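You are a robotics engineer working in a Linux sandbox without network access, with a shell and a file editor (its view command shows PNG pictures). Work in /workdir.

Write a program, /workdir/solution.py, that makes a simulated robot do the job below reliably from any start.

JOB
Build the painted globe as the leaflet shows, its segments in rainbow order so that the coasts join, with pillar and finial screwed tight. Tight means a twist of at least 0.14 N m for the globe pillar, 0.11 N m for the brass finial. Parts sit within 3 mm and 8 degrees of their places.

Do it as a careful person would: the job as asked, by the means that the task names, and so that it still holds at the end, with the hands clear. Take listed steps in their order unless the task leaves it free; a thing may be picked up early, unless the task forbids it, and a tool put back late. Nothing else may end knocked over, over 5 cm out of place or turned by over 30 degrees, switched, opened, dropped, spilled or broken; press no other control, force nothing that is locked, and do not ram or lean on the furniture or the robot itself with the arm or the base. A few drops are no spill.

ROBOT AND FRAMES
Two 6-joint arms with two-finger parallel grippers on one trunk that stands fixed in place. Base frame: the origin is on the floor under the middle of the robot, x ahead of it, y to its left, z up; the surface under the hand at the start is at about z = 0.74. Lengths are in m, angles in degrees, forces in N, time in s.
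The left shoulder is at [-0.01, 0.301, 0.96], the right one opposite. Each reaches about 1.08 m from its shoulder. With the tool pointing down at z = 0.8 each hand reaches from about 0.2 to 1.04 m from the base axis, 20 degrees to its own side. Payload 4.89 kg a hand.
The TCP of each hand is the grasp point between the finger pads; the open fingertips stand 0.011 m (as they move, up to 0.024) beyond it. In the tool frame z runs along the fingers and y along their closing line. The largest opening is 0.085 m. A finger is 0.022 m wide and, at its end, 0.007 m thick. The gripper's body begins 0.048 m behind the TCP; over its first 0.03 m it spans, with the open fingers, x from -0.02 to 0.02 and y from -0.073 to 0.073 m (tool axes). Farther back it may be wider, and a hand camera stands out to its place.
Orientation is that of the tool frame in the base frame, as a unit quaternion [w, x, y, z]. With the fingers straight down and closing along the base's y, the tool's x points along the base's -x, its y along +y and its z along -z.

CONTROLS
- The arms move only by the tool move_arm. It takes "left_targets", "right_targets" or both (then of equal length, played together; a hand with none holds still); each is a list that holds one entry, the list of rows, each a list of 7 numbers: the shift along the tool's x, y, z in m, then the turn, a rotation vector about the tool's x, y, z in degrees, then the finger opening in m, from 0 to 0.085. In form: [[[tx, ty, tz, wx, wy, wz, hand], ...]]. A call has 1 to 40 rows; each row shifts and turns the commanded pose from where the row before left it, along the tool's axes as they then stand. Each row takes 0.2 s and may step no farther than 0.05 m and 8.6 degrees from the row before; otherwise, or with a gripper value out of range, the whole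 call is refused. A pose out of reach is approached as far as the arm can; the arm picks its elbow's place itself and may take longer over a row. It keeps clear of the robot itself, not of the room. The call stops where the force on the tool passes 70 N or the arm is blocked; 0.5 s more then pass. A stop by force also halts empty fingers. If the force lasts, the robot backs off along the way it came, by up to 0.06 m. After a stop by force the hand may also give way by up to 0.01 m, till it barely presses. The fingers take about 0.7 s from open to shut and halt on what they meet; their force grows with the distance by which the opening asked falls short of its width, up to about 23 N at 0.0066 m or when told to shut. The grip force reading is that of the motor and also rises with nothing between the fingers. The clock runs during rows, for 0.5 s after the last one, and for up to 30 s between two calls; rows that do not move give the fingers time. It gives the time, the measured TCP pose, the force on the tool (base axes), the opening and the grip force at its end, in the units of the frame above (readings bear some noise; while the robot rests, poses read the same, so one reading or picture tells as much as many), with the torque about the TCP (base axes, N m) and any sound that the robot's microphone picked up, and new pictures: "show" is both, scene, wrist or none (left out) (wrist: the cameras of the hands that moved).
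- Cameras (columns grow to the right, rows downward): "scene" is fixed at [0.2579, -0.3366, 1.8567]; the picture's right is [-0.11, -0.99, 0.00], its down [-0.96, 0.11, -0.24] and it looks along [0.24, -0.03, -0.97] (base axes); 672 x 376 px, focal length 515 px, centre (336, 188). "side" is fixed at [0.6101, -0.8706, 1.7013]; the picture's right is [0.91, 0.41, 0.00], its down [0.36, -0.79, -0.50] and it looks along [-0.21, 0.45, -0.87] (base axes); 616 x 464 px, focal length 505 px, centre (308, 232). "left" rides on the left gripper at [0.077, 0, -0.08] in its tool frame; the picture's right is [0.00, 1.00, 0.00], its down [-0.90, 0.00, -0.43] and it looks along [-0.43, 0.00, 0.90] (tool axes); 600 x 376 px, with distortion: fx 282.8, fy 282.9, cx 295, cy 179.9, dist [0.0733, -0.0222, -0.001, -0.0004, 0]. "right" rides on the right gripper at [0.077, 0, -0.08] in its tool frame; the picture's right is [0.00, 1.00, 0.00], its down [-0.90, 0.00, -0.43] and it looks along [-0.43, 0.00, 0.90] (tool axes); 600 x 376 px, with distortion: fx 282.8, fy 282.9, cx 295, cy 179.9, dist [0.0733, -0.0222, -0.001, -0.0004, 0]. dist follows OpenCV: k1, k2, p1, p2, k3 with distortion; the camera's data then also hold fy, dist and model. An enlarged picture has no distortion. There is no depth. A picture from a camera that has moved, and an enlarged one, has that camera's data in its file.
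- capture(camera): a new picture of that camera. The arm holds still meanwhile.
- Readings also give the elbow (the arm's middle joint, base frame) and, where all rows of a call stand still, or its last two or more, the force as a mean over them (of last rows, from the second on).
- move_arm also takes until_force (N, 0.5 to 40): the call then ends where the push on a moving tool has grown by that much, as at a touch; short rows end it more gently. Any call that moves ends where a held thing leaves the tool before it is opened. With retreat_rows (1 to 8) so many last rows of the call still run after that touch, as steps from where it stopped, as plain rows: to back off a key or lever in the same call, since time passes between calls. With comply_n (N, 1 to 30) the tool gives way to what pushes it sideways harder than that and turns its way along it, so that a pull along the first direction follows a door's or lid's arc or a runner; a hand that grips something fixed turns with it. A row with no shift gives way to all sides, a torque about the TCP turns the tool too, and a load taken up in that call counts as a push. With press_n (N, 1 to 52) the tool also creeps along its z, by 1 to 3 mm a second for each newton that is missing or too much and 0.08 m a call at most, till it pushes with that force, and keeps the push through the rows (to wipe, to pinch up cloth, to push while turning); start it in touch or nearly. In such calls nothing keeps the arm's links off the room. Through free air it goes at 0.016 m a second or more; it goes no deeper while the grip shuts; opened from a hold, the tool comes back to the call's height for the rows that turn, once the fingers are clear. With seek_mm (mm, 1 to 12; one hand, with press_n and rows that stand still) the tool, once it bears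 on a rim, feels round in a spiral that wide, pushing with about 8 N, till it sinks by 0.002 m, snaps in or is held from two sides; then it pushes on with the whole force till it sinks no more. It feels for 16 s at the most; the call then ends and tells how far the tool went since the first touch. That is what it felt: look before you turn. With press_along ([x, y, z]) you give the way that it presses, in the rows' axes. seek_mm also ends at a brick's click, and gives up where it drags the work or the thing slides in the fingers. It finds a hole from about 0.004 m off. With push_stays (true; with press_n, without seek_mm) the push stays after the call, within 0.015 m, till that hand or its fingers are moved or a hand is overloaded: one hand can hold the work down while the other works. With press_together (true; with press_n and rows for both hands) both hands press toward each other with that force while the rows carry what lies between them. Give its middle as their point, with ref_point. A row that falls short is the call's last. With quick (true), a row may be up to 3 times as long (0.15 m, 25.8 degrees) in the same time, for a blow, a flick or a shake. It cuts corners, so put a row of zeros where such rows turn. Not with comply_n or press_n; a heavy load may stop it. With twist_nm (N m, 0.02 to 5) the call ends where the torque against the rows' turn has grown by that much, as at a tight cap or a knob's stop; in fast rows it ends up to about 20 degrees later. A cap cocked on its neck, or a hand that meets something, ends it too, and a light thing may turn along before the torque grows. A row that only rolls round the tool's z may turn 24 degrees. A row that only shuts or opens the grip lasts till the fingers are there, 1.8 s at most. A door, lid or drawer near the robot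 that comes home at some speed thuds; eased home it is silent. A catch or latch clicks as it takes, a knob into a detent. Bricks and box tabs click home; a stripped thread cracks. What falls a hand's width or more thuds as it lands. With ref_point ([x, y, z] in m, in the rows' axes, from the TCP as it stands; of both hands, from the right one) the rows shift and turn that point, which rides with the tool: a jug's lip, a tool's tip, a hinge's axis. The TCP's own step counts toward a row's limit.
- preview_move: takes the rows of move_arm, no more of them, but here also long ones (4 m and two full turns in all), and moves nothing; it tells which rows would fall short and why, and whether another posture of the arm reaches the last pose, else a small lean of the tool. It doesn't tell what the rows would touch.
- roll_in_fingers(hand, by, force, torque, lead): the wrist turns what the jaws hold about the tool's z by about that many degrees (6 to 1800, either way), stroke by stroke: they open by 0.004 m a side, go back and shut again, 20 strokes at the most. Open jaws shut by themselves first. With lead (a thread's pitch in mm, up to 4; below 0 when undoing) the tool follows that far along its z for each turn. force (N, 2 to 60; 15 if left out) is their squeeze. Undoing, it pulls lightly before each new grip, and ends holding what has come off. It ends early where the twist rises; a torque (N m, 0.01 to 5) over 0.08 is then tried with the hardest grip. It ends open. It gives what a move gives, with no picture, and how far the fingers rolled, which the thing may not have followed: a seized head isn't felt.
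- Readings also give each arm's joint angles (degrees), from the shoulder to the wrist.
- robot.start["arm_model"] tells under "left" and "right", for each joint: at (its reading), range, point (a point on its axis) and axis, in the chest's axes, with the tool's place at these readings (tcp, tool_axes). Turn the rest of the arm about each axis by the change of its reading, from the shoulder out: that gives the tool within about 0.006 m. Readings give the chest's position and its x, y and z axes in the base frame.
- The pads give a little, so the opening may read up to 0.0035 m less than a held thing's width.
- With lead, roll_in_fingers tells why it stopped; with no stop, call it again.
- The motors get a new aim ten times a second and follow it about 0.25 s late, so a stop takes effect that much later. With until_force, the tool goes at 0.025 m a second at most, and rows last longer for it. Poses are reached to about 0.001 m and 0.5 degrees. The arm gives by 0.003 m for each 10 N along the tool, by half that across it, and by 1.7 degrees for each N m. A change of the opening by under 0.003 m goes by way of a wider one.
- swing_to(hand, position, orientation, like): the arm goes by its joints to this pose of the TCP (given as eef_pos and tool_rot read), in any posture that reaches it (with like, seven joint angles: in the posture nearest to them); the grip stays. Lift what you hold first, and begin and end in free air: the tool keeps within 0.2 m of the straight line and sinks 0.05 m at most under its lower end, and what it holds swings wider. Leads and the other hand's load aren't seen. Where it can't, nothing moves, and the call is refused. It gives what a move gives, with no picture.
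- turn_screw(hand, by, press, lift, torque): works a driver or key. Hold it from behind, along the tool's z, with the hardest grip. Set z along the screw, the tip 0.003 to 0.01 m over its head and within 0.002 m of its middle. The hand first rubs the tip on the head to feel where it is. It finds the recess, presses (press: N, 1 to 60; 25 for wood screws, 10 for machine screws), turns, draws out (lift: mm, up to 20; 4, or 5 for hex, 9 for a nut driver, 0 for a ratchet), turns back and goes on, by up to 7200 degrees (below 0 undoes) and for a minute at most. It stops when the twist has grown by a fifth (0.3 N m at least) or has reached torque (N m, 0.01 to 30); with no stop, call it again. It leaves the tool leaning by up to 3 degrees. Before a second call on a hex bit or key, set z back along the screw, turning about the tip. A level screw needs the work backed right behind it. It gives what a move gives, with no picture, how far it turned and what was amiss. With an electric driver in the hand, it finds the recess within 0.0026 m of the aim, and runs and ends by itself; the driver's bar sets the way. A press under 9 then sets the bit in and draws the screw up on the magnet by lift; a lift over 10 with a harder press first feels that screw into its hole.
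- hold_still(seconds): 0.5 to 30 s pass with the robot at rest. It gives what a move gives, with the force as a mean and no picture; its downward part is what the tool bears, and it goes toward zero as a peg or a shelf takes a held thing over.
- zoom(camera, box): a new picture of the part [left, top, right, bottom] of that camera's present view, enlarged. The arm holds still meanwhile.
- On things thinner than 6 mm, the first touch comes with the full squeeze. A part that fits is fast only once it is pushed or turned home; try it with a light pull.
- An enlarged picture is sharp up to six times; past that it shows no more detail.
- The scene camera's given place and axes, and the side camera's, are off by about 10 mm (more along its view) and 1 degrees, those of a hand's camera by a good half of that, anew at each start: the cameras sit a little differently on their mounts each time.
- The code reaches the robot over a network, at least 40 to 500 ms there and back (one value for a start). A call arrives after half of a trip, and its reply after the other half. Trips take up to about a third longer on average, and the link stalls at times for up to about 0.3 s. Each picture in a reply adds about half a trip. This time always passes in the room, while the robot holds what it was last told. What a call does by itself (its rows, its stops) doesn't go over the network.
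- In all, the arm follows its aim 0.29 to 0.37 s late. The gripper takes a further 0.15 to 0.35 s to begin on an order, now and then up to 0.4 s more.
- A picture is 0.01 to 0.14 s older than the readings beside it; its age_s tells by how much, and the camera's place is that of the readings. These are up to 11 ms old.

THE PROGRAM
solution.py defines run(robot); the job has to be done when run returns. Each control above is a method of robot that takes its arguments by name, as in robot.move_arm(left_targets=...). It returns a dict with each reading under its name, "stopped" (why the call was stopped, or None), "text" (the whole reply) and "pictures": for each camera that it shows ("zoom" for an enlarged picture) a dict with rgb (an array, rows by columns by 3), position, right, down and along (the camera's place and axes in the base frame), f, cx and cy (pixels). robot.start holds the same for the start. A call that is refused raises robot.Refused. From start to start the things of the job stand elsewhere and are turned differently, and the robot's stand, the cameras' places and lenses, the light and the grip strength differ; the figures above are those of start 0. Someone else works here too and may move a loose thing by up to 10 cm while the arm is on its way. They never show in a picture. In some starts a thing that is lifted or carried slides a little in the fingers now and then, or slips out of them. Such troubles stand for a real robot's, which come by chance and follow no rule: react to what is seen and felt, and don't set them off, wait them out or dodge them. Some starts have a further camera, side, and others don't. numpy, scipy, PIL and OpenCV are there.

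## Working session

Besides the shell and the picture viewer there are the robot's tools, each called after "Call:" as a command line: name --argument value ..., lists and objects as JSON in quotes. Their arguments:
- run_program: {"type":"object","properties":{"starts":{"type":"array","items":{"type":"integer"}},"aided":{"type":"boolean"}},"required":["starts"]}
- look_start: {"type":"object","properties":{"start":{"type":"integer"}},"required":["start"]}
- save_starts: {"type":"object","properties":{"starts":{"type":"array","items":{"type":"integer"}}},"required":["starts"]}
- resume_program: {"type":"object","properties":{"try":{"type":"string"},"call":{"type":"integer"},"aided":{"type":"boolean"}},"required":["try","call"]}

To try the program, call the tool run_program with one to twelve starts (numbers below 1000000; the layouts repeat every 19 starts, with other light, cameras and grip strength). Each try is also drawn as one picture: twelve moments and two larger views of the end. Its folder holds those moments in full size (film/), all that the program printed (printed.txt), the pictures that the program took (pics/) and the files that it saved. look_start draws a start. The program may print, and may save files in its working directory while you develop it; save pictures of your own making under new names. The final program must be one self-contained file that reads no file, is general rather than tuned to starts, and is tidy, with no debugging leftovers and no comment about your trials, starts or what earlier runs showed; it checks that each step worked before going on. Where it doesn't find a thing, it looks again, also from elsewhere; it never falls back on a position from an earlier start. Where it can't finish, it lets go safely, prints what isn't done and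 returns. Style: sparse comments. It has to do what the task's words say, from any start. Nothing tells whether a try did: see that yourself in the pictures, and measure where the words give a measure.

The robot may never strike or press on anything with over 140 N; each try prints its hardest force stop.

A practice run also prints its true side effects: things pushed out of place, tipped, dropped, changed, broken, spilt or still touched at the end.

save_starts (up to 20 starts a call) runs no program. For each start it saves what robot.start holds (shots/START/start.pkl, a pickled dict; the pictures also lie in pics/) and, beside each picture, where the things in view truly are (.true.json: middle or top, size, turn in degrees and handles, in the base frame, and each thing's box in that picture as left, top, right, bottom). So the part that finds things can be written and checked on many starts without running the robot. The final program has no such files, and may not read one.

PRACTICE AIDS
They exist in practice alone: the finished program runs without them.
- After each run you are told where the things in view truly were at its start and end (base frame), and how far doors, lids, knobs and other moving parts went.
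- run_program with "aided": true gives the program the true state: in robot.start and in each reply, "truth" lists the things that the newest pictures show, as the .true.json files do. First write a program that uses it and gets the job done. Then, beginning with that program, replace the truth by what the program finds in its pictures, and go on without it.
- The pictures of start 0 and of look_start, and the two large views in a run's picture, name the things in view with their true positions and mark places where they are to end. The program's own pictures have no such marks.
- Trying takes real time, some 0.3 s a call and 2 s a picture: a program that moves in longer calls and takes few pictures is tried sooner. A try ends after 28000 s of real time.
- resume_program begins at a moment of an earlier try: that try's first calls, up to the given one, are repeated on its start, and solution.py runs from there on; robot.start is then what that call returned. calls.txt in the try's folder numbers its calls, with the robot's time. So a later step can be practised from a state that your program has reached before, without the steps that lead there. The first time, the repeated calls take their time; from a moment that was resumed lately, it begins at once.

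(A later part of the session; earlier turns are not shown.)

```bash
cd /workdir; cat src/d_room.py src/e_find.py src/g_arm.py
```

```text
# ---------------------------------------------------------------- what stands on the table

def plane_grid(low, high, step, z):
    x, y = np.meshgrid(np.arange(low[0], high[0], step), np.arange(low[1], high[1], step), indexing="ij")
    return np.stack([x, y, np.full(x.shape, z)], -1)


class Leaflet:
    """A sheet that leans back on a stand; x runs from its bottom edge to the back."""
    WIDTH, HEIGHT, DEPTH, SLOPE = 0.42, 0.265, 0.195, np.tan(np.radians(30))

    def __init__(self, pose, half_width):
        self.pose, self.half_width = pose, half_width

    def distance(self, points):
        x, y, z = np.moveaxis(self.pose.local(points), -1, 0)
        section = np.maximum.reduce([0.87 * (z * self.SLOPE - x), x + 0.15 * z - self.DEPTH, z - self.HEIGHT])
        beside = np.abs(y) - self.half_width
        return np.where((section > 0) & (beside > 0), np.hypot(section, beside), np.maximum(section, beside))

    def hides(self, eye, points):
        a, b, normal = self.pose.local(eye), self.pose.local(points), np.array([1, 0, -self.SLOPE])
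        share = a @ normal / ((a - b) @ normal + 1e-12)
        hit = a + share[..., None] * (b - a)
        return (share > 0) & (share < 1.02) & (np.abs(hit[..., 1]) < self.half_width) & (hit[..., 2] < self.HEIGHT)

    @classmethod
    def among(cls, points, table):
        points = points[(points[:, 2] > table + 0.015) & (points[:, 2] < table + cls.HEIGHT)] - UP * table
        random, found = np.random.default_rng(0), []
        while len(points) > 20:
            best = np.zeros(len(points), bool)
            for seed, yaw in zip(random.choice(points, 3000), random.uniform(-60, 60, 3000)):
                x, y, z = ((points - seed) @ rot_z(yaw)).T
                on = (np.abs(x - z * cls.SLOPE) < 3 * MM) & (np.abs(y - random.uniform(-0.2, 0.2)) < cls.WIDTH / 2)
                if on.sum() > best.sum() and np.mean(points[on, 2] > 0.11) > 0.2:
                    best, R = on, rot_z(yaw)
            if best.sum() < 16:
                break
            x, y, z = (points[best] @ R).T
            middle = [np.median(x - z * cls.SLOPE), (y.min() + y.max()) / 2, table]
            found.append(cls(Pose(R @ middle, R), np.ptp(y) / 2 + np.clip(cls.WIDTH - np.ptp(y), 0.005, 0.04)))
            points = points[found[-1].distance(points + UP * table) > 0.02]
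        return found


class Room:
    LOW, HIGH, CELL = np.array([0.22, -0.95]), np.array([1.0, 0.5]), 5 * MM

    def __init__(self, table, views, points):
        self.table = table
        self.leaflets = Leaflet.among(points, table)
        self.parts = {}
        self.ground = plane_grid(self.LOW, self.HIGH, self.CELL, table + 5 * MM)
        self.clutter = np.zeros(self.ground.shape[:2])
        grey = (self.vote(views, self.ground, "grey") > 0.6) | (self.distance(self.ground, table=False) < 0)
        gains = [np.cumsum(grey.mean(axis) - 0.35) for axis in (1, 0)]
        self.top, self.bare = np.zeros((2, *grey.shape), bool)
        self.top[tuple(slice(gain[:len(gain) // 2].argmin(), gain.argmax() + 1) for gain in gains)] = True

    def cells(self, points):
        cell = np.rint((points[..., :2] - self.LOW) / self.CELL).astype(int).clip(0, np.array(self.clutter.shape) - 1)
        return cell[..., 0], cell[..., 1]

    def bodies(self, *without):
        return [(SHAPES[name], pose) for name, pose in self.parts.items() if name not in without]

    def in_sight(self, eye, points):
        return ~np.any([np.zeros(points.shape[:-1], bool)] + [sheet.hides(eye, points) for sheet in self.leaflets], 0)

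    def vote(self, views, points, *paints):
        """The share of the views that show these paints at each point."""
        votes, count = 0.0, 0.5
        for view in views:
            cells = view.cells(points)
            seen = view.free[cells] & self.in_sight(view.pose.p, points)
            votes, count = votes + seen * view.paint(*paints)[cells] / 255, count + seen
        return votes / count

    def map_ground(self, views):
        """Marks where the table is bare, and guesses the height of the low things that aren't parts."""
        under = np.min([self.distance(self.ground + UP * z, table=False) for z in (0, 0.02, 0.04)], axis=0) < 7 * MM
        covered = ndimage.binary_opening((self.vote(views, self.ground, "grey") < 0.3) & ~under, np.ones((2, 2)))
        wood = covered & (self.vote(views, self.ground, "wood") > 0.4)
        handles = covered & ndimage.binary_opening(self.vote(views, self.ground, "walnut") > 0.7)
        self.clutter = self.top * np.select([handles, ndimage.binary_erosion(wood, iterations=4), wood, covered],
                                            [0.11, 0.019, 0.01, 0.017])
        self.bare = ndimage.binary_erosion(self.top, iterations=10) & ~covered

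    def distance(self, points, without=(), table=True, within=0.08):
        """From each point to the nearest thing, where that is less than within."""
        flat = points.reshape(-1, 3)
        nearest = flat[:, 2] - self.table if table else np.ones(len(flat))
        for sheet in self.leaflets:
            nearest = np.minimum(nearest, sheet.distance(flat))
        for shape, pose in self.bodies(*without):
            offset = flat - pose(shape.middle)
            near = np.flatnonzero(np.einsum("ij,ij->i", offset, offset) < (shape.bound + within) ** 2)
            if len(near):
                nearest[near] = np.minimum(nearest[near], shape.distance(pose.local(flat[near])))
        return np.minimum(nearest, within).reshape(points.shape[:-1])

    def above_clutter(self, points):
        return points[..., 2] - self.table - self.clutter[self.cells(points)]


# ---------------------------------------------------------------- finding a part

class Finder:
    """Tries a part in the ways it can rest, wherever its telling paint shows, and keeps what looks most like it."""
    # Telling paint, where on the part that is (mm), and the tilt and roll of each way to rest.
    TRAITS = {FOOT: ("walnut", (0, 0, 20), [(0, 0)]),
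              PILLAR: ("walnut", (0, 0, 25), [(0, 0), (95, 0)]),
              SOUTH: ("wood", (0, 0, 30), [(0, 0), (35, 0), (118, 0)]),
              NORTH: ("sea", (47, 0, 11), [(0, 0), (140, 0)]),
              FINIAL: ("brass", (0, 0, 12), [(0, 0), (90, 0)]),
              SEGMENT: ("own", (5, 0, 88), [(0, 0), *itertools.product((90, 62), (0, -112.5, 112.5))])}

    def __init__(self, name, room, views):
        self.name, self.shape, self.room, self.views = name, SHAPES[name], room, views
        paint, mark, self.rests = self.TRAITS[self.shape]
        self.paint, self.mark = self.paints_of(paint), np.array(mark) * MM
        self.unexplained = [view.free.astype(np.uint8) for view in views]
        for view, mask in zip(views, self.unexplained):
            for shape, pose in room.bodies(name, "pillar"):
                cv2.fillConvexPoly(mask, cv2.convexHull(view.project(pose(shape.hull)).astype(np.int32)), 0)
        self.random = np.random.default_rng(0)

    def paints_of(self, paint):
        return {"own": (self.name,), "map": (self.name, "sea")}.get(paint, (paint,))

    def likeness(self, R, p, every=1):
        """For many poses at once, how well the pictures show each face of the part in its paint."""
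        points, normals, paints = (column[::every] for column in self.shape.skin)
        match, weight = np.zeros((2, len(p), len(points)))
        middles = p + R @ self.shape.middle
        for view, unexplained in zip(self.views, self.unexplained):
            at, size = view.project(middles), np.array(view.free.shape[::-1])
            rows = np.flatnonzero((np.abs(at / size - 0.5) < 0.55).all(1) & self.room.in_sight(view.pose.p, middles))
            sight = np.einsum("ni,nij->nj", unit(view.pose.p - middles[rows]), R[rows])
            cells = view.cells(points @ R[rows].transpose(0, 2, 1) + p[rows, None])
            facing = np.maximum(sight @ normals.T - 0.1, 0) * unexplained[cells]
            weight[rows] += facing
            for paint in set(paints):
                on = np.flatnonzero(paints == paint)
                shown = view.paint(*self.paints_of(paint))[cells[0][:, on], cells[1][:, on]]
                match[rows[:, None], on] += facing[:, on] * shown / 255
        telling = paints == self.TRAITS[self.shape][0]
        return ((match.sum(1) / (weight.sum(1) + 12 / every)) ** 0.7
                * (match[:, telling].sum(1) / (weight[:, telling].sum(1) + 2 / every)) ** 0.3)

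    def resting_height(self, R):
        return self.room.table - (R[:, 2] @ self.shape.hull.T).min(axis=1)

    def rough_poses(self, tilt, roll, low, high):
        R = np.array([rot_z(yaw) @ rot_y(tilt) @ rot_z(roll) for yaw in range(0, 360, 20)])
        spots = plane_grid(low, high, 7 * MM, self.resting_height(R)[0] + R[0, 2] @ self.mark)
        votes = self.room.vote(self.views, spots, *self.paint)
        votes *= ndimage.binary_dilation(self.room.top, iterations=10)[self.room.cells(spots)]
        votes *= self.room.distance(spots, [self.name], table=False) > 3 * MM
        peaks = votes > np.maximum(0.7 * ndimage.maximum_filter(votes, 5), 0.04)
        spots = spots[peaks][np.argsort(-votes[peaks])]
        if self.shape.period != 360 and not tilt and not self.mark[0]:
            R = R[:1]
        spots = spots[:6000 // len(R)]
        R, spots = np.tile(R, (len(spots), 1, 1)), np.repeat(spots, len(R), axis=0)
        p = spots - R @ self.mark
        middles, found = p + R @ self.shape.middle, []
        scores = self.likeness(R, p, 5) * (self.room.distance(middles, [self.name], table=False) > 5 * MM)
        scores *= ndimage.binary_dilation(self.room.top, iterations=4)[self.room.cells(middles)]
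        while len(found) < 4 and scores.max(initial=0) > 0.25:
            best = scores.argmax()
            found.append((scores[best], Pose(p[best], R[best])))
            scores[np.linalg.norm(middles - middles[best], axis=1) < self.shape.bound / 2] = 0
        return found

    def climb(self, pose):
        wobble = np.array([1, 1, 1] if pose.tilt > 1 else [0, 0, 1])
        for scale in np.geomspace(1, 0.25, 8):
            noise = self.random.normal(size=(60, 2, 3)) * scale
            R = turn(noise[:, 0] * 12 * wobble) @ pose.R
            p = pose(self.shape.middle) + noise[:, 1] * 5 * MM - R @ self.shape.middle
            p[:, 2] = np.clip(p[:, 2], self.resting_height(R) - MM, self.resting_height(R) + 19 * MM)
            best = np.argsort(-self.likeness(R, p, 2))[:6]
            pose = Pose(p[best].mean(axis=0), Rotation.from_matrix(R[best]).mean().as_matrix())
        return pose

    def fit(self, pose, reach=8 * MM):
        views = [view for view in self.views if self.room.in_sight(view.pose.p, pose(self.shape.middle))]
        lean = 8 if pose.tilt > 3 else 1.5
        slack = [6, 6, 6, lean, lean, 10 if self.shape.period else 0]
        return max((fit_edges(self.shape, pose @ Pose(R=rot_z(yaw)), views, slack, pose @ Pose(self.shape.middle),
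                              self.room.bodies(self.name), reach)
                    for yaw in ((0, 15, -15) if self.shape is SOUTH else (0,))), key=lambda fit: fit[1])

    def sharpen(self, pose):
        """The pose fitted to the edges, and how convincing it is, from 0 to 1."""
        pose, support = self.fit(pose)
        return pose, self.likeness(pose.R[None], pose.p[None])[0] * support * (1 if pose.tilt < 4 else 0.92)

    def search(self, low=Room.LOW, high=Room.HIGH):
        rough = sorted((found for rest in self.rests for found in self.rough_poses(*rest, low, high)),
                       key=lambda found: -found[0])
        poses = [self.climb(pose) for score, pose in rough[:8] if score > 0.75 * rough[0][0]]
        scores = [self.likeness(pose.R[None], pose.p[None])[0] for pose in poses]
        return sorted((self.sharpen(pose) for pose, score in zip(poses, scores) if score > 0.85 * max(scores)),
                      key=lambda found: -found[1])


# ---------------------------------------------------------------- the arm

class Arm:
    """One arm. Rows are steps from the pose last asked for, so that pose is kept as the aim."""
    UPPER, FORE, SIDESTEP, WRIST, HAND = 0.425, 0.392, 0.134, 0.1, 0.242
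    SHELF_SIDE, ELBOW_ROOM, LEAST_SWING = np.array([-0.6, -0.8, 0]), 0.1, -61

    def __init__(self, robot, side):
        self.robot, self.side, self.reply = robot, side, robot.start
        self.base = np.array(robot.start["chest position"]) + robot.start["arm_model"][side]["point"][0]
        self.mount, self.light, self.bias, self.opening = Pose(), np.ones(3), np.zeros(3), WIDE
        self.bias = self.picture().tool.p - self.pose.p
        self.aim, self.doubt = self.pose, 0.0

    def reading(self, name):
        return np.array(self.reply[f"{self.side}_{name}"], float)

    @property
    def pose(self):
        w, x, y, z = self.reading("tool_rot")
        return Pose(self.reading("eef_pos") + self.bias, Rotation.from_quat([x, y, z, w]).as_matrix())

    @property
    def width(self):
        return float(self.reading("gripper_width"))

    def picture(self, points=None):
        """The hand camera's whole view, or the part of it that shows the points."""
        box = np.array([0, 0, *PICTURE])
        if points is not None:
            q = (self.pose @ CAMERA @ self.mount).local(points)
            at = LENS_CENTRE + FOCAL * q[:, :2] / np.maximum(q[:, 2:], 0.02)
            low = np.clip(at.min(axis=0) - 6, 0, PICTURE - 60)
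            box = np.r_[low, np.clip(at.max(axis=0) + 6, low + 60, PICTURE)]
        reply = self.robot.zoom(camera=self.side, box=[int(edge) for edge in box])
        return View(reply["pictures"]["zoom"], self.mount, self.light, self.width)

    def posture(self, tool):
        """The turns that set the tool's axes and the places of the joints; None if out of reach."""
        wrist = tool.p - self.HAND * tool.R[:, 2] - self.base
        if np.hypot(*wrist[:2]) < 0.22:
            return None
        swing = heading(wrist) - np.degrees(np.arcsin(self.SIDESTEP / np.hypot(*wrist[:2])))
        plane = Pose(self.base, rot_z(swing))
        x, y, z = tool.R.T @ plane.R
        link = unit(np.array([-z[2], 0, z[0]]))
        bend = wrist @ plane.R - self.WRIST * link
        span = np.hypot(bend[0], bend[2])
        roll = np.degrees(np.arctan2(link @ y, -link @ x))
        if not (0.135 < span < 0.806 and abs(roll) < 172 and abs(z[1]) < 0.93 and bend[0] > 0.05):
            return None
        rise = np.arctan2(bend[2], bend[0]) + np.arccos(
            (self.UPPER ** 2 + span ** 2 - self.FORE ** 2) / (2 * self.UPPER * span))
        elbow = self.UPPER * np.array([np.cos(rise), 0, np.sin(rise)])
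        if swing < self.LEAST_SWING or plane.R @ elbow @ self.SHELF_SIDE > self.ELBOW_ROOM:
            return None
        turns = np.array([swing, np.degrees(np.arctan2(-link[2], link[0])), np.degrees(np.arcsin(z[1])), roll])
        return turns, plane([elbow, bend * [1, 0, 1], bend, bend + self.WRIST * link])

    def path(self, start, end, bow=0.0):
        """A way, straight or bowed to the side, on which the wrist turns within its range; None if out of reach."""
        a, b = self.posture(start), self.posture(end)
        if not (a and b):
            return None
        count = int(max(np.hypot(np.linalg.norm(end.p - start.p), 3 * bow) / 0.03, np.abs(b[0] - a[0]).max() / 7.5)) + 1
        way, aside = [], bow * unit(np.cross(UP, end.p - start.p))
        for share in np.arange(1, count + 1) / count:
            swing, pitch, lean, roll = a[0] + share * (b[0] - a[0])
            way.append(Pose(start.p + share * (end.p - start.p) + np.sin(np.pi * share) * aside,
                            rot_z(swing) @ rot_y(pitch) @ rot_x(lean) @ rot_y(180) @ rot_z(roll)))
        postures = [a, *map(self.posture, way)]
        return way if all(postures) and np.abs(np.diff([turns for turns, _ in postures], axis=0)).max() < 25 else None

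    def rows(self, way, step, twist):
        rows = []
        for start, end in zip([self.aim, *way], way):
            change = start.inv() @ end
            turned = turn_of(change.R)
            count = int(max(np.linalg.norm(change.p) / step, np.linalg.norm(turned) / twist) - 1e-6) + 1
            rows += [[*(change.p @ turn(turned * k / count) / count), *(turned / count)] for k in range(count)]
        return rows

    def targets(self, rows):
        return {f"{self.side}_targets": [[[*map(float, row), float(self.opening)] for row in rows]]}

    def can_follow(self, way):
        """Whether the robot itself finds the way in reach and clear of its own body."""
        rows = self.rows(way[::-1][::len(way) // 38 + 1][::-1], 4, 180)
        try:
            return "short" not in self.robot.preview_move(**self.targets(rows))["text"]
        except self.robot.Refused:
            return False

    def move(self, *way, step=0.04, twist=8, **options):
        """Goes through the poses; gives the reason if the robot stopped on the way."""
        rows = self.rows(way, step, twist)
        for first in range(0, len(rows), 40):
            self.reply = self.robot.move_arm(**self.targets(rows[first:first + 40]), **options)
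            if self.reply["stopped"]:
                self.aim, self.doubt = self.pose, 4.0
                return self.reply["stopped"]
        self.aim = way[-1]
        miss = self.aim.inv() @ self.pose
        if np.linalg.norm(miss.p) > 0.015 or np.linalg.norm(turn_of(miss.R)) > 4:
            self.aim, self.doubt = self.pose, 4.0
            return "the arm fell short"
        shift, turned = np.linalg.norm(np.reshape(rows, (-1, 2, 3)), axis=2).sum(axis=0)
        self.doubt += (shift / 0.15) ** 2 + 0.02
        if shift > MM and np.linalg.norm(self.reading("contact_force")) < 2.8:
            self.doubt /= self.doubt + 1
            self.aim = self.aim @ Pose(self.doubt * miss.p, turn(min(turned / 200, 0.15) * turn_of(miss.R)))
        return None

    def grip(self, opening):
        self.opening = opening
        self.move(self.aim)

    def force(self):
        self.move(self.aim, self.aim, self.aim)
        return self.reading("mean force" if f"{self.side}_mean force" in self.reply else "contact_force")
```

```bash
cd /workdir; cat src/h_plan.py src/y_dbg.py tools/build.sh tools/t7.py tools/dev.py
```

```text
# ---------------------------------------------------------------- planning

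class Grasp:
    """The tool's pose in a part's frame; the fingertips stand shift along its x beside the handle's axis."""
    GAP = 2 * MM

    def __init__(self, shape, azimuth, lean, shift, level, play):
        radius, low, high = shape.handle
        self.opening, self.lean = round(2 * radius + play, 4), lean
        tip = Pose(rot_z(azimuth) @ [shift, 0, level + self.GAP + 11 * MM * abs(np.sin(np.radians(lean)))],
                   tool_down(azimuth, lean))
        self.pose = tip.backed(finger_reach(2 * radius))
        x, _, z = tip.local(np.arange(low, high - MM, MM / 2)[:, None] * UP).T
        self.contact = np.sum((np.abs(x) < 9.5 * MM) & (z < -MM) & (z > -37 * MM)) * MM / 2
        self.cost = max(0, 11 - self.contact / MM) + 3 * (play < 10 * MM)


class Planner:
    OVERHEAD, CARRY = 0.32, 0.122

    def __init__(self, arm, room):
        self.arm, self.room = arm, room

    def clearance(self, tool, opening, without=(), load=None):
        """How far the arm, the hand and the load (points in the tool frame) keep from everything."""
        posture = self.arm.posture(tool)
        if not posture:
            return -1.0
        centres, radii = hand_shell(opening)
        links, load = along(posture[1], 0.03)[0], np.empty((0, 3)) if load is None else load
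        centres = np.vstack([tool(centres), links, tool(load)])
        radii = np.r_[radii, np.full(len(links), 0.066), np.zeros(len(load))]
        return (np.minimum(self.room.distance(centres, without, within=0.1), self.room.above_clutter(centres)) - radii).min()

    def can_enter(self, tool, opening, without=()):
        way = [tool, tool.backed(0.015)] + [tool.backed(0.035).shifted(UP * z) for z in (0, 0.03, 0.06, 0.1)]
        return all(map(self.arm.posture, way)) and all(self.clearance(pose, opening, without) > 0 for pose in way)

    def raised(self, tool, z):
        heights = np.arange(z, tool.p[2], -0.015)
        return next((tool.at_height(h) for h in heights if self.arm.posture(tool.at_height(h + 3 * MM))), tool)

    def routes(self, start, goal, opening, load=None, without=()):
        """Ways up, across and down that clear everything, the lowest first."""
        lowest = hand_shell(opening)[0] if load is None else np.vstack([hand_shell(opening)[0], load])
        for height in self.room.table + self.CARRY + np.arange(0 if load is not None else 0.02, 0.22, 0.03):
            a, b = (self.raised(tool, height - (lowest @ tool.R[2]).min()) for tool in (start, goal))
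            for bow in (0, 0.05, -0.05, 0.1, -0.1, 0.16, -0.16):
                way = self.arm.path(a, b, bow)
                if not way or bow and not all(self.room.top[self.room.cells(tool.p)] for tool in way):
                    continue
                if all(self.clearance(tool, opening, without, load) > 8 * MM for tool in way):
                    yield [a, *way, goal]

    def viewpoints(self, points, without, count):
        """Poses overhead from which the camera sees the points, from directions well apart."""
        target, options = (points.min(axis=0) + points.max(axis=0)) / 2, []
        z = max(self.room.table + self.OVERHEAD, points[:, 2].max() + 0.13)
        points = points[::len(points) // 30 + 1]
        for azimuth, lean in itertools.product(range(0, 360, 30), (32, 22, 10)):
            sight = rot_z(azimuth) @ rot_y(lean) @ UP
            eye = target + sight * (z - CAMERA.p[2] - target[2]) / sight[2]
            seen = np.mean(self.room.in_sight(eye, points) & unhidden(points, eye, self.room.bodies(*without)))
            for yaw in range(0, 360, 30):
                tool = Pose(eye, tool_down(yaw, 6)) @ Pose(-CAMERA.p)
                q = (tool @ CAMERA).local(points)
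                at, posture = LENS_CENTRE + FOCAL * q[:, :2] / q[:, 2:], self.arm.posture(tool)
                if posture and posture[0][0] > Arm.LEAST_SWING + 7 and self.arm.posture(tool.shifted(UP * 0.01)):
                    framed = np.mean(((at > 12) & (at < (585, 235))).all(axis=1))
                    options.append((tool, sight, posture[0][3], seen * framed))
        chosen, here, roll = [], self.arm.aim, self.arm.reading("joint angles")[-1]
        for _ in range(count if options else 0):
            def merit(option):
                apart = min([np.linalg.norm(option[1] - other[1]) for other in chosen] or [1.5 - option[1][2]])
                return 2 * option[3] + apart - 0.5 * np.linalg.norm(option[0].p - here.p) - abs(option[2] - roll) / 800
            chosen.append(max(options, key=merit))
            here, _, roll, _ = chosen[-1]
        return [option[0] for option in chosen]

    def grasp_to_fit(self, name, seat):
        """A grasp from above that suits both the part's present place and its seat."""
        shape, pose = SHAPES[name], self.room.parts[name]
        if pose.tilt > 40:
            return None
        level = max(shape.handle[1], shape.handle[2] - 40 * MM)
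        sides = [(0, 6.5 * MM), (180, -6.5 * MM)] if shape is SEGMENT else [(a, 0) for a in range(0, 360, 20)]
        options = []
        for (azimuth, shift), play in itertools.product(sides, (14 * MM, 5 * MM)):
            grasp = Grasp(shape, azimuth, 0, shift, level, play)
            ends = [pose @ grasp.pose, seat @ grasp.pose][:2 if shape is SEGMENT else 1]
            if all(map(self.arm.posture, ends)) and self.can_enter(ends[0], grasp.opening):
                rolls = [self.arm.posture(tool)[0][3] for tool in ends]
                cramped = 1 - min(self.clearance(ends[0], grasp.opening, [name]) / 0.01, 1)
                strain = np.abs(rolls).max() / 180
                options.append((grasp.cost + 2 * cramped + strain + 9 * strain ** 12 + np.ptp(rolls) / 180, grasp))
        return min(options, key=lambda option: option[0])[1] if options else None

    def free_spots(self, name):
        """Places on the bare table with room for the part, the best first."""
        room = self.room
        free = room.bare & (room.distance(room.ground + UP * 0.015, [name], table=False) > 5 * MM)
        space = ndimage.distance_transform_edt(free) * room.CELL
        reach = np.linalg.norm((room.ground - self.arm.base)[..., :2], axis=-1)
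        away = np.linalg.norm(room.ground - room.parts.get(name, self.arm.aim).p, axis=-1)
        merit = np.minimum(space, 0.07) - 0.04 * away - 0.2 * np.maximum(np.abs(reach - 0.55) - 0.1, 0)
        merit[space < (0.06 if name in ("south", "north") else 0.038)] = -1
        spots = []
        while len(spots) < 12 and merit.max() > -1:
            spots.append(room.ground.reshape(-1, 3)[merit.argmax()])
            merit[np.linalg.norm(room.ground - spots[-1], axis=-1) < 0.04] = -1
        return spots

    def resting(self, shape, spot, R):
        return Pose(spot - R @ shape.middle, R).at_height(self.room.table - (shape.hull @ R[2]).min())

    def place_to_stand(self, name, grip, opening, spots):
        """Where a part can be stood upright by the tool at the pose grip in its frame."""
        options = []
        for (rank, spot), yaw in itertools.product(enumerate(spots), range(0, 360, 20)):
            place = self.resting(SHAPES[name], spot, rot_z(yaw))
            if posture := self.arm.posture(place @ grip):
                options.append((rank + abs(posture[0][2]) / 25 + (posture[0][3] / 130) ** 4, place))
        for _, place in sorted(options, key=lambda option: option[0]):
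            if self.can_enter(place @ grip, opening, [name]):
                yield place

    def place_to_lie(self, name, grip, opening, spots, R):
        """Where a lying part can be laid with its handle toward the arm."""
        for off, spot in itertools.product((0, 30, -30, 60, -60, 100, -100), spots):
            place = self.resting(SHAPES[name], spot, rot_z(heading(self.arm.base - spot) + off - heading(R[:, 2])) @ R)
            body = place(SHAPES[name].hull)
            if (self.room.bare[self.room.cells(body)].all() and self.room.distance(body, [name], False).min() > 8 * MM
                    and self.can_enter((place @ grip).shifted(UP * 2 * MM), opening, [name])):
                yield place

    def regrasps(self, name):
        """Grasps and places to stand the part up in the open, then those to lay it where that is easier."""
        shape, pose, spots = SHAPES[name], self.room.parts[name], self.free_spots(name)
        levels = np.arange(max(shape.handle[1], shape.handle[2] - 25 * MM), shape.handle[1] - MM, -25 * MM)
        level_closing = heading(pose.R[2]) + np.array([0, 10, -10, 22, -22])
        azimuths = np.r_[level_closing, level_closing + 180] if pose.tilt > 20 else np.arange(0, 360, 30)
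        grasps = [Grasp(shape, *choice) for choice in itertools.product(
            azimuths, range(-110, 111, 10), np.arange(-9, 10, 3) * MM, levels, (14 * MM, 6 * MM))]
        grasps = [grasp for grasp in grasps if grasp.contact > 5.5 * MM and (pose @ grasp.pose).tilt > 120]
        grasps.sort(key=lambda g: g.cost + (g.lean / 30) ** 2 + ((180 - (pose @ g.pose).tilt) / 30) ** 2)
        usable = {}
        for grasp in grasps:
            key = tuple(grasp.pose.R.round(2).flat)
            if key not in usable and self.can_enter(pose @ grasp.pose, grasp.opening):
                usable[key] = grasp
                if abs(grasp.lean) <= 70:
                    for place in itertools.islice(self.place_to_stand(name, grasp.pose, grasp.opening, spots), 4):
                        yield grasp, place
        for grasp in usable.values():
            for place in itertools.islice(self.place_to_lie(name, grasp.pose, grasp.opening, spots, pose.R), 4):
                yield grasp, place

    def collar_grips(self, pillar, sweep):
        """Slanting grips on the pillar's collar that can turn clockwise by the sweep, the roomiest first."""
        options = []
        for yaw, lean in itertools.product(range(0, 360, 15), (-60, 42)):
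            tool = Pose(pillar(UP * 38.5 * MM), tool_down(yaw, lean)).backed(0.01)
            turned = [tool.turned(rot_z(-angle), pillar.p) for angle in np.linspace(0, sweep, 5)]
            if all(map(self.arm.path, turned, turned[1:])):
                space = min(self.clearance(pose, 0.056, ["foot", "pillar"]) for pose in turned)
                lean_of_wrist = max(abs(self.arm.posture(pose)[0][2]) for pose in turned)
                if space > 0:
                    options.append((lean_of_wrist / 90 - min(space, 0.02) / 0.01, turned))
        for _, turned in sorted(options, key=lambda option: option[0]):
            if all(self.can_enter(pose, 0.056) for pose in turned):
                yield turned[0]




import time, pickle
np.set_printoptions(suppress=True, linewidth=200, precision=2)
LIMIT = 3
_R = {}
_NM = {'weighted globe foot': 'foot', 'globe pillar': 'pillar', 'south cap': 'south', 'north cap': 'north', 'brass finial': 'finial', **{c + ' globe segment': c for c in RAINBOW}}
def note(*a): print(f"[{_R.get('n', 0)} {_R.get('t', 0):.0f}s]", *a)
def check(b, name, pose):
    t = _R.get('T', {}).get(name)
    if t: print('      vs truth', ((pose(SHAPES[name].middle) - t['centre']) * 1000).round(1), 'yaw', round(wrap(pose.yaw - t['yaw'], SHAPES[name].period or .01), 1), 'tilt', round(pose.tilt, 1), t['tilt'], t['foot_top_z'])
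class _Spy:
    def __init__(s, r): s.r = r; s.start = r.start; s.Refused = r.Refused
    def __getattr__(s, k):
        def f(**kw):
            o = getattr(s.r, k)(**kw); _R['n'] = _R.get('n', 0) + 1; _R['t'] = o.get('clock', _R.get('t', 0))
            if k == 'zoom': _R['T'] = {_NM.get(t['name']): t for t in o.get('truth') or []}
            snd = [f"{a}: {o[a]}" for a in o if 'sound' in a or 'heard' in a]
            if snd: note('SOUND', snd)
            return o
        return f
_run = run
def run(robot):
    import contextlib, traceback
    with open('log.txt', 'w', buffering=1) as f, contextlib.redirect_stdout(f):
        try: _run(_Spy(robot))
        except Exception: traceback.print_exc(file=f); print('CRASH')
    print(''.join(l[:110].rstrip() + '\n' for l in open('log.txt') if l.startswith(('Looking', 'Not done', 'The globe', 'CRASH'))))
#!/bin/bash
cd /workdir
if [ "$1" = final ]; then cat src/[a-w]_*.py | grep -v '# DBG$' > solution.py; else cat src/[a-w]_*.py src/y_dbg.py "$@" > solution.py; fi
python -c "import ast;ast.parse(open('solution.py').read())" && wc -l solution.py
exec(open('tools/dev.py').read())
ims=[]
for d in sys.argv[1:]:
    t0=time.time(); S,C,T,m,pts=load(d); room=Room(.74,S,pts); TT={NM[t['name']]:t for t in T if t['name'] in NM}
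    print(d,[(l.pose([.099,0,0])[:2].round(3).tolist(),round(l.pose.yaw-90),round(float(l.half_width),3)) for l in room.leaflets],round(time.time()-t0)); o=[]
    for n in ('foot','north',*RAINBOW,'south','pillar','finial'):
        t0=time.time(); F=Finder(n,room,S).search(); s=SHAPES[n]
        if not F: o.append(n+' NONE'); continue
        p,q=F[0]; room.parts[n]=p; t=TT[n]; e=np.linalg.norm(p(s.middle)-t['centre'])*1000
        alt=max([b for a,b in F if np.linalg.norm(a.p-p.p)>.01],default=0)
        bad=e>4 or abs(p.tilt-t['tilt'])>4 or (s.period and t['tilt']<3 and abs(wrap(p.yaw-t['yaw'],s.period))>4)
        o.append(f"{n[:4]} {q:.2f}/{alt:.2f}"+(f" t{p.tilt:.0f}" if t['tilt'] else '')+(f" BAD e{e:.0f} t{p.tilt:.0f}/{t['tilt']} {p.p}" if bad else '')+f" {time.time()-t0:.0f}s")
    print('  ','; '.join(o),flush=True); room.map_ground(S)
    pickle.dump({n:(p.p,p.R) for n,p in room.parts.items()},open(d+'/parts.pkl','wb'))
    im=np.zeros((*room.bare.shape,3),np.uint8); im[...,1]=room.bare*60+room.top*50; im[...,2]=np.clip(room.clutter*12000,0,255); im[...,0]=255*(room.distance(room.ground+UP*.01,table=False)<0); im[room.clutter>.1]=255
    ims.append(cv2.resize(im[::-1,::-1],None,fx=1.7,fy=1.7))
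cv2.imwrite('v/a.png',grid(ims,3))
import glob,pickle,sys,time,os
for f in sorted(glob.glob('/workdir/src/[a-w]_*.py')): exec(compile(open(f).read(),f,'exec'))
def note(*a): print(*a)
def check(*a): pass
np.set_printoptions(suppress=True,linewidth=200,precision=2)
NM={'weighted globe foot':'foot','globe pillar':'pillar','south cap':'south','north cap':'north','brass finial':'finial',**{c+' globe segment':c for c in RAINBOW}}
def load(d):
    log,T=pickle.load(open(d+'/log.pkl','rb'))
    V=[View(p,Pose(),np.ones(3),WIDE) for t,L,p in log]; tags=[NM.get(t,t) for t,L,p in log]
    S=[v for v,t in zip(V,tags) if t=='survey']
    if os.path.exists(d+'/cal.pkl'): p,R,pts=pickle.load(open(d+'/cal.pkl','rb')); m=Pose(p,R)
    else: m,pts=calibrate(S); pickle.dump((m.p,m.R,pts),open(d+'/cal.pkl','wb'))
    li=light_colour(S,plane_grid((.35,-.65),(.7,.2),.01,.74))
    for v in V: v.adjust(m,li)
    C={}
    for v,t in zip(V,tags):
        if t!='survey': C.setdefault(t,[]).append(v)
    return S,C,T,m,pts
def tpose(t):
    s=SHAPES[NM[t['name']]]; R=rot_z(t['yaw']); return Pose(np.array(t['centre'])-R@s.middle,R)
def draw(v,items,sc=2,crop=None,others=()):
    im=cv2.resize(v.rgb[...,::-1],None,fx=sc,fy=sc,interpolation=cv2.INTER_CUBIC)
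    A=[]
    for shape,pose in items:
        P=pose(shape.outline(pose.local(v.pose.p))[0]); P=P[unhidden(P,v.pose.p,[(shape,pose),*others])&v.free[v.cells(P)]]
        uv=(v.project(P)+.5)*sc-.5; A.append(uv)
        for a in uv: cv2.circle(im,tuple(np.rint(a*16).astype(int)),10,(0,255,0) if shape is not SEGMENT else (255,0,255),-1,cv2.LINE_AA,4)
    if crop:
        A=np.vstack(A); c=(A.min(0)+A.max(0))/2 if len(A) else (300,200); im=cv2.getRectSubPix(im,crop,tuple(map(float,np.rint(c)-.5)))
    return im
def grid(ims,cols):
    ims=list(ims)
    while len(ims)%cols: ims.append(ims[0]*0)
    return np.vstack([np.hstack(ims[i:i+cols]) for i in range(0,len(ims),cols)])
```

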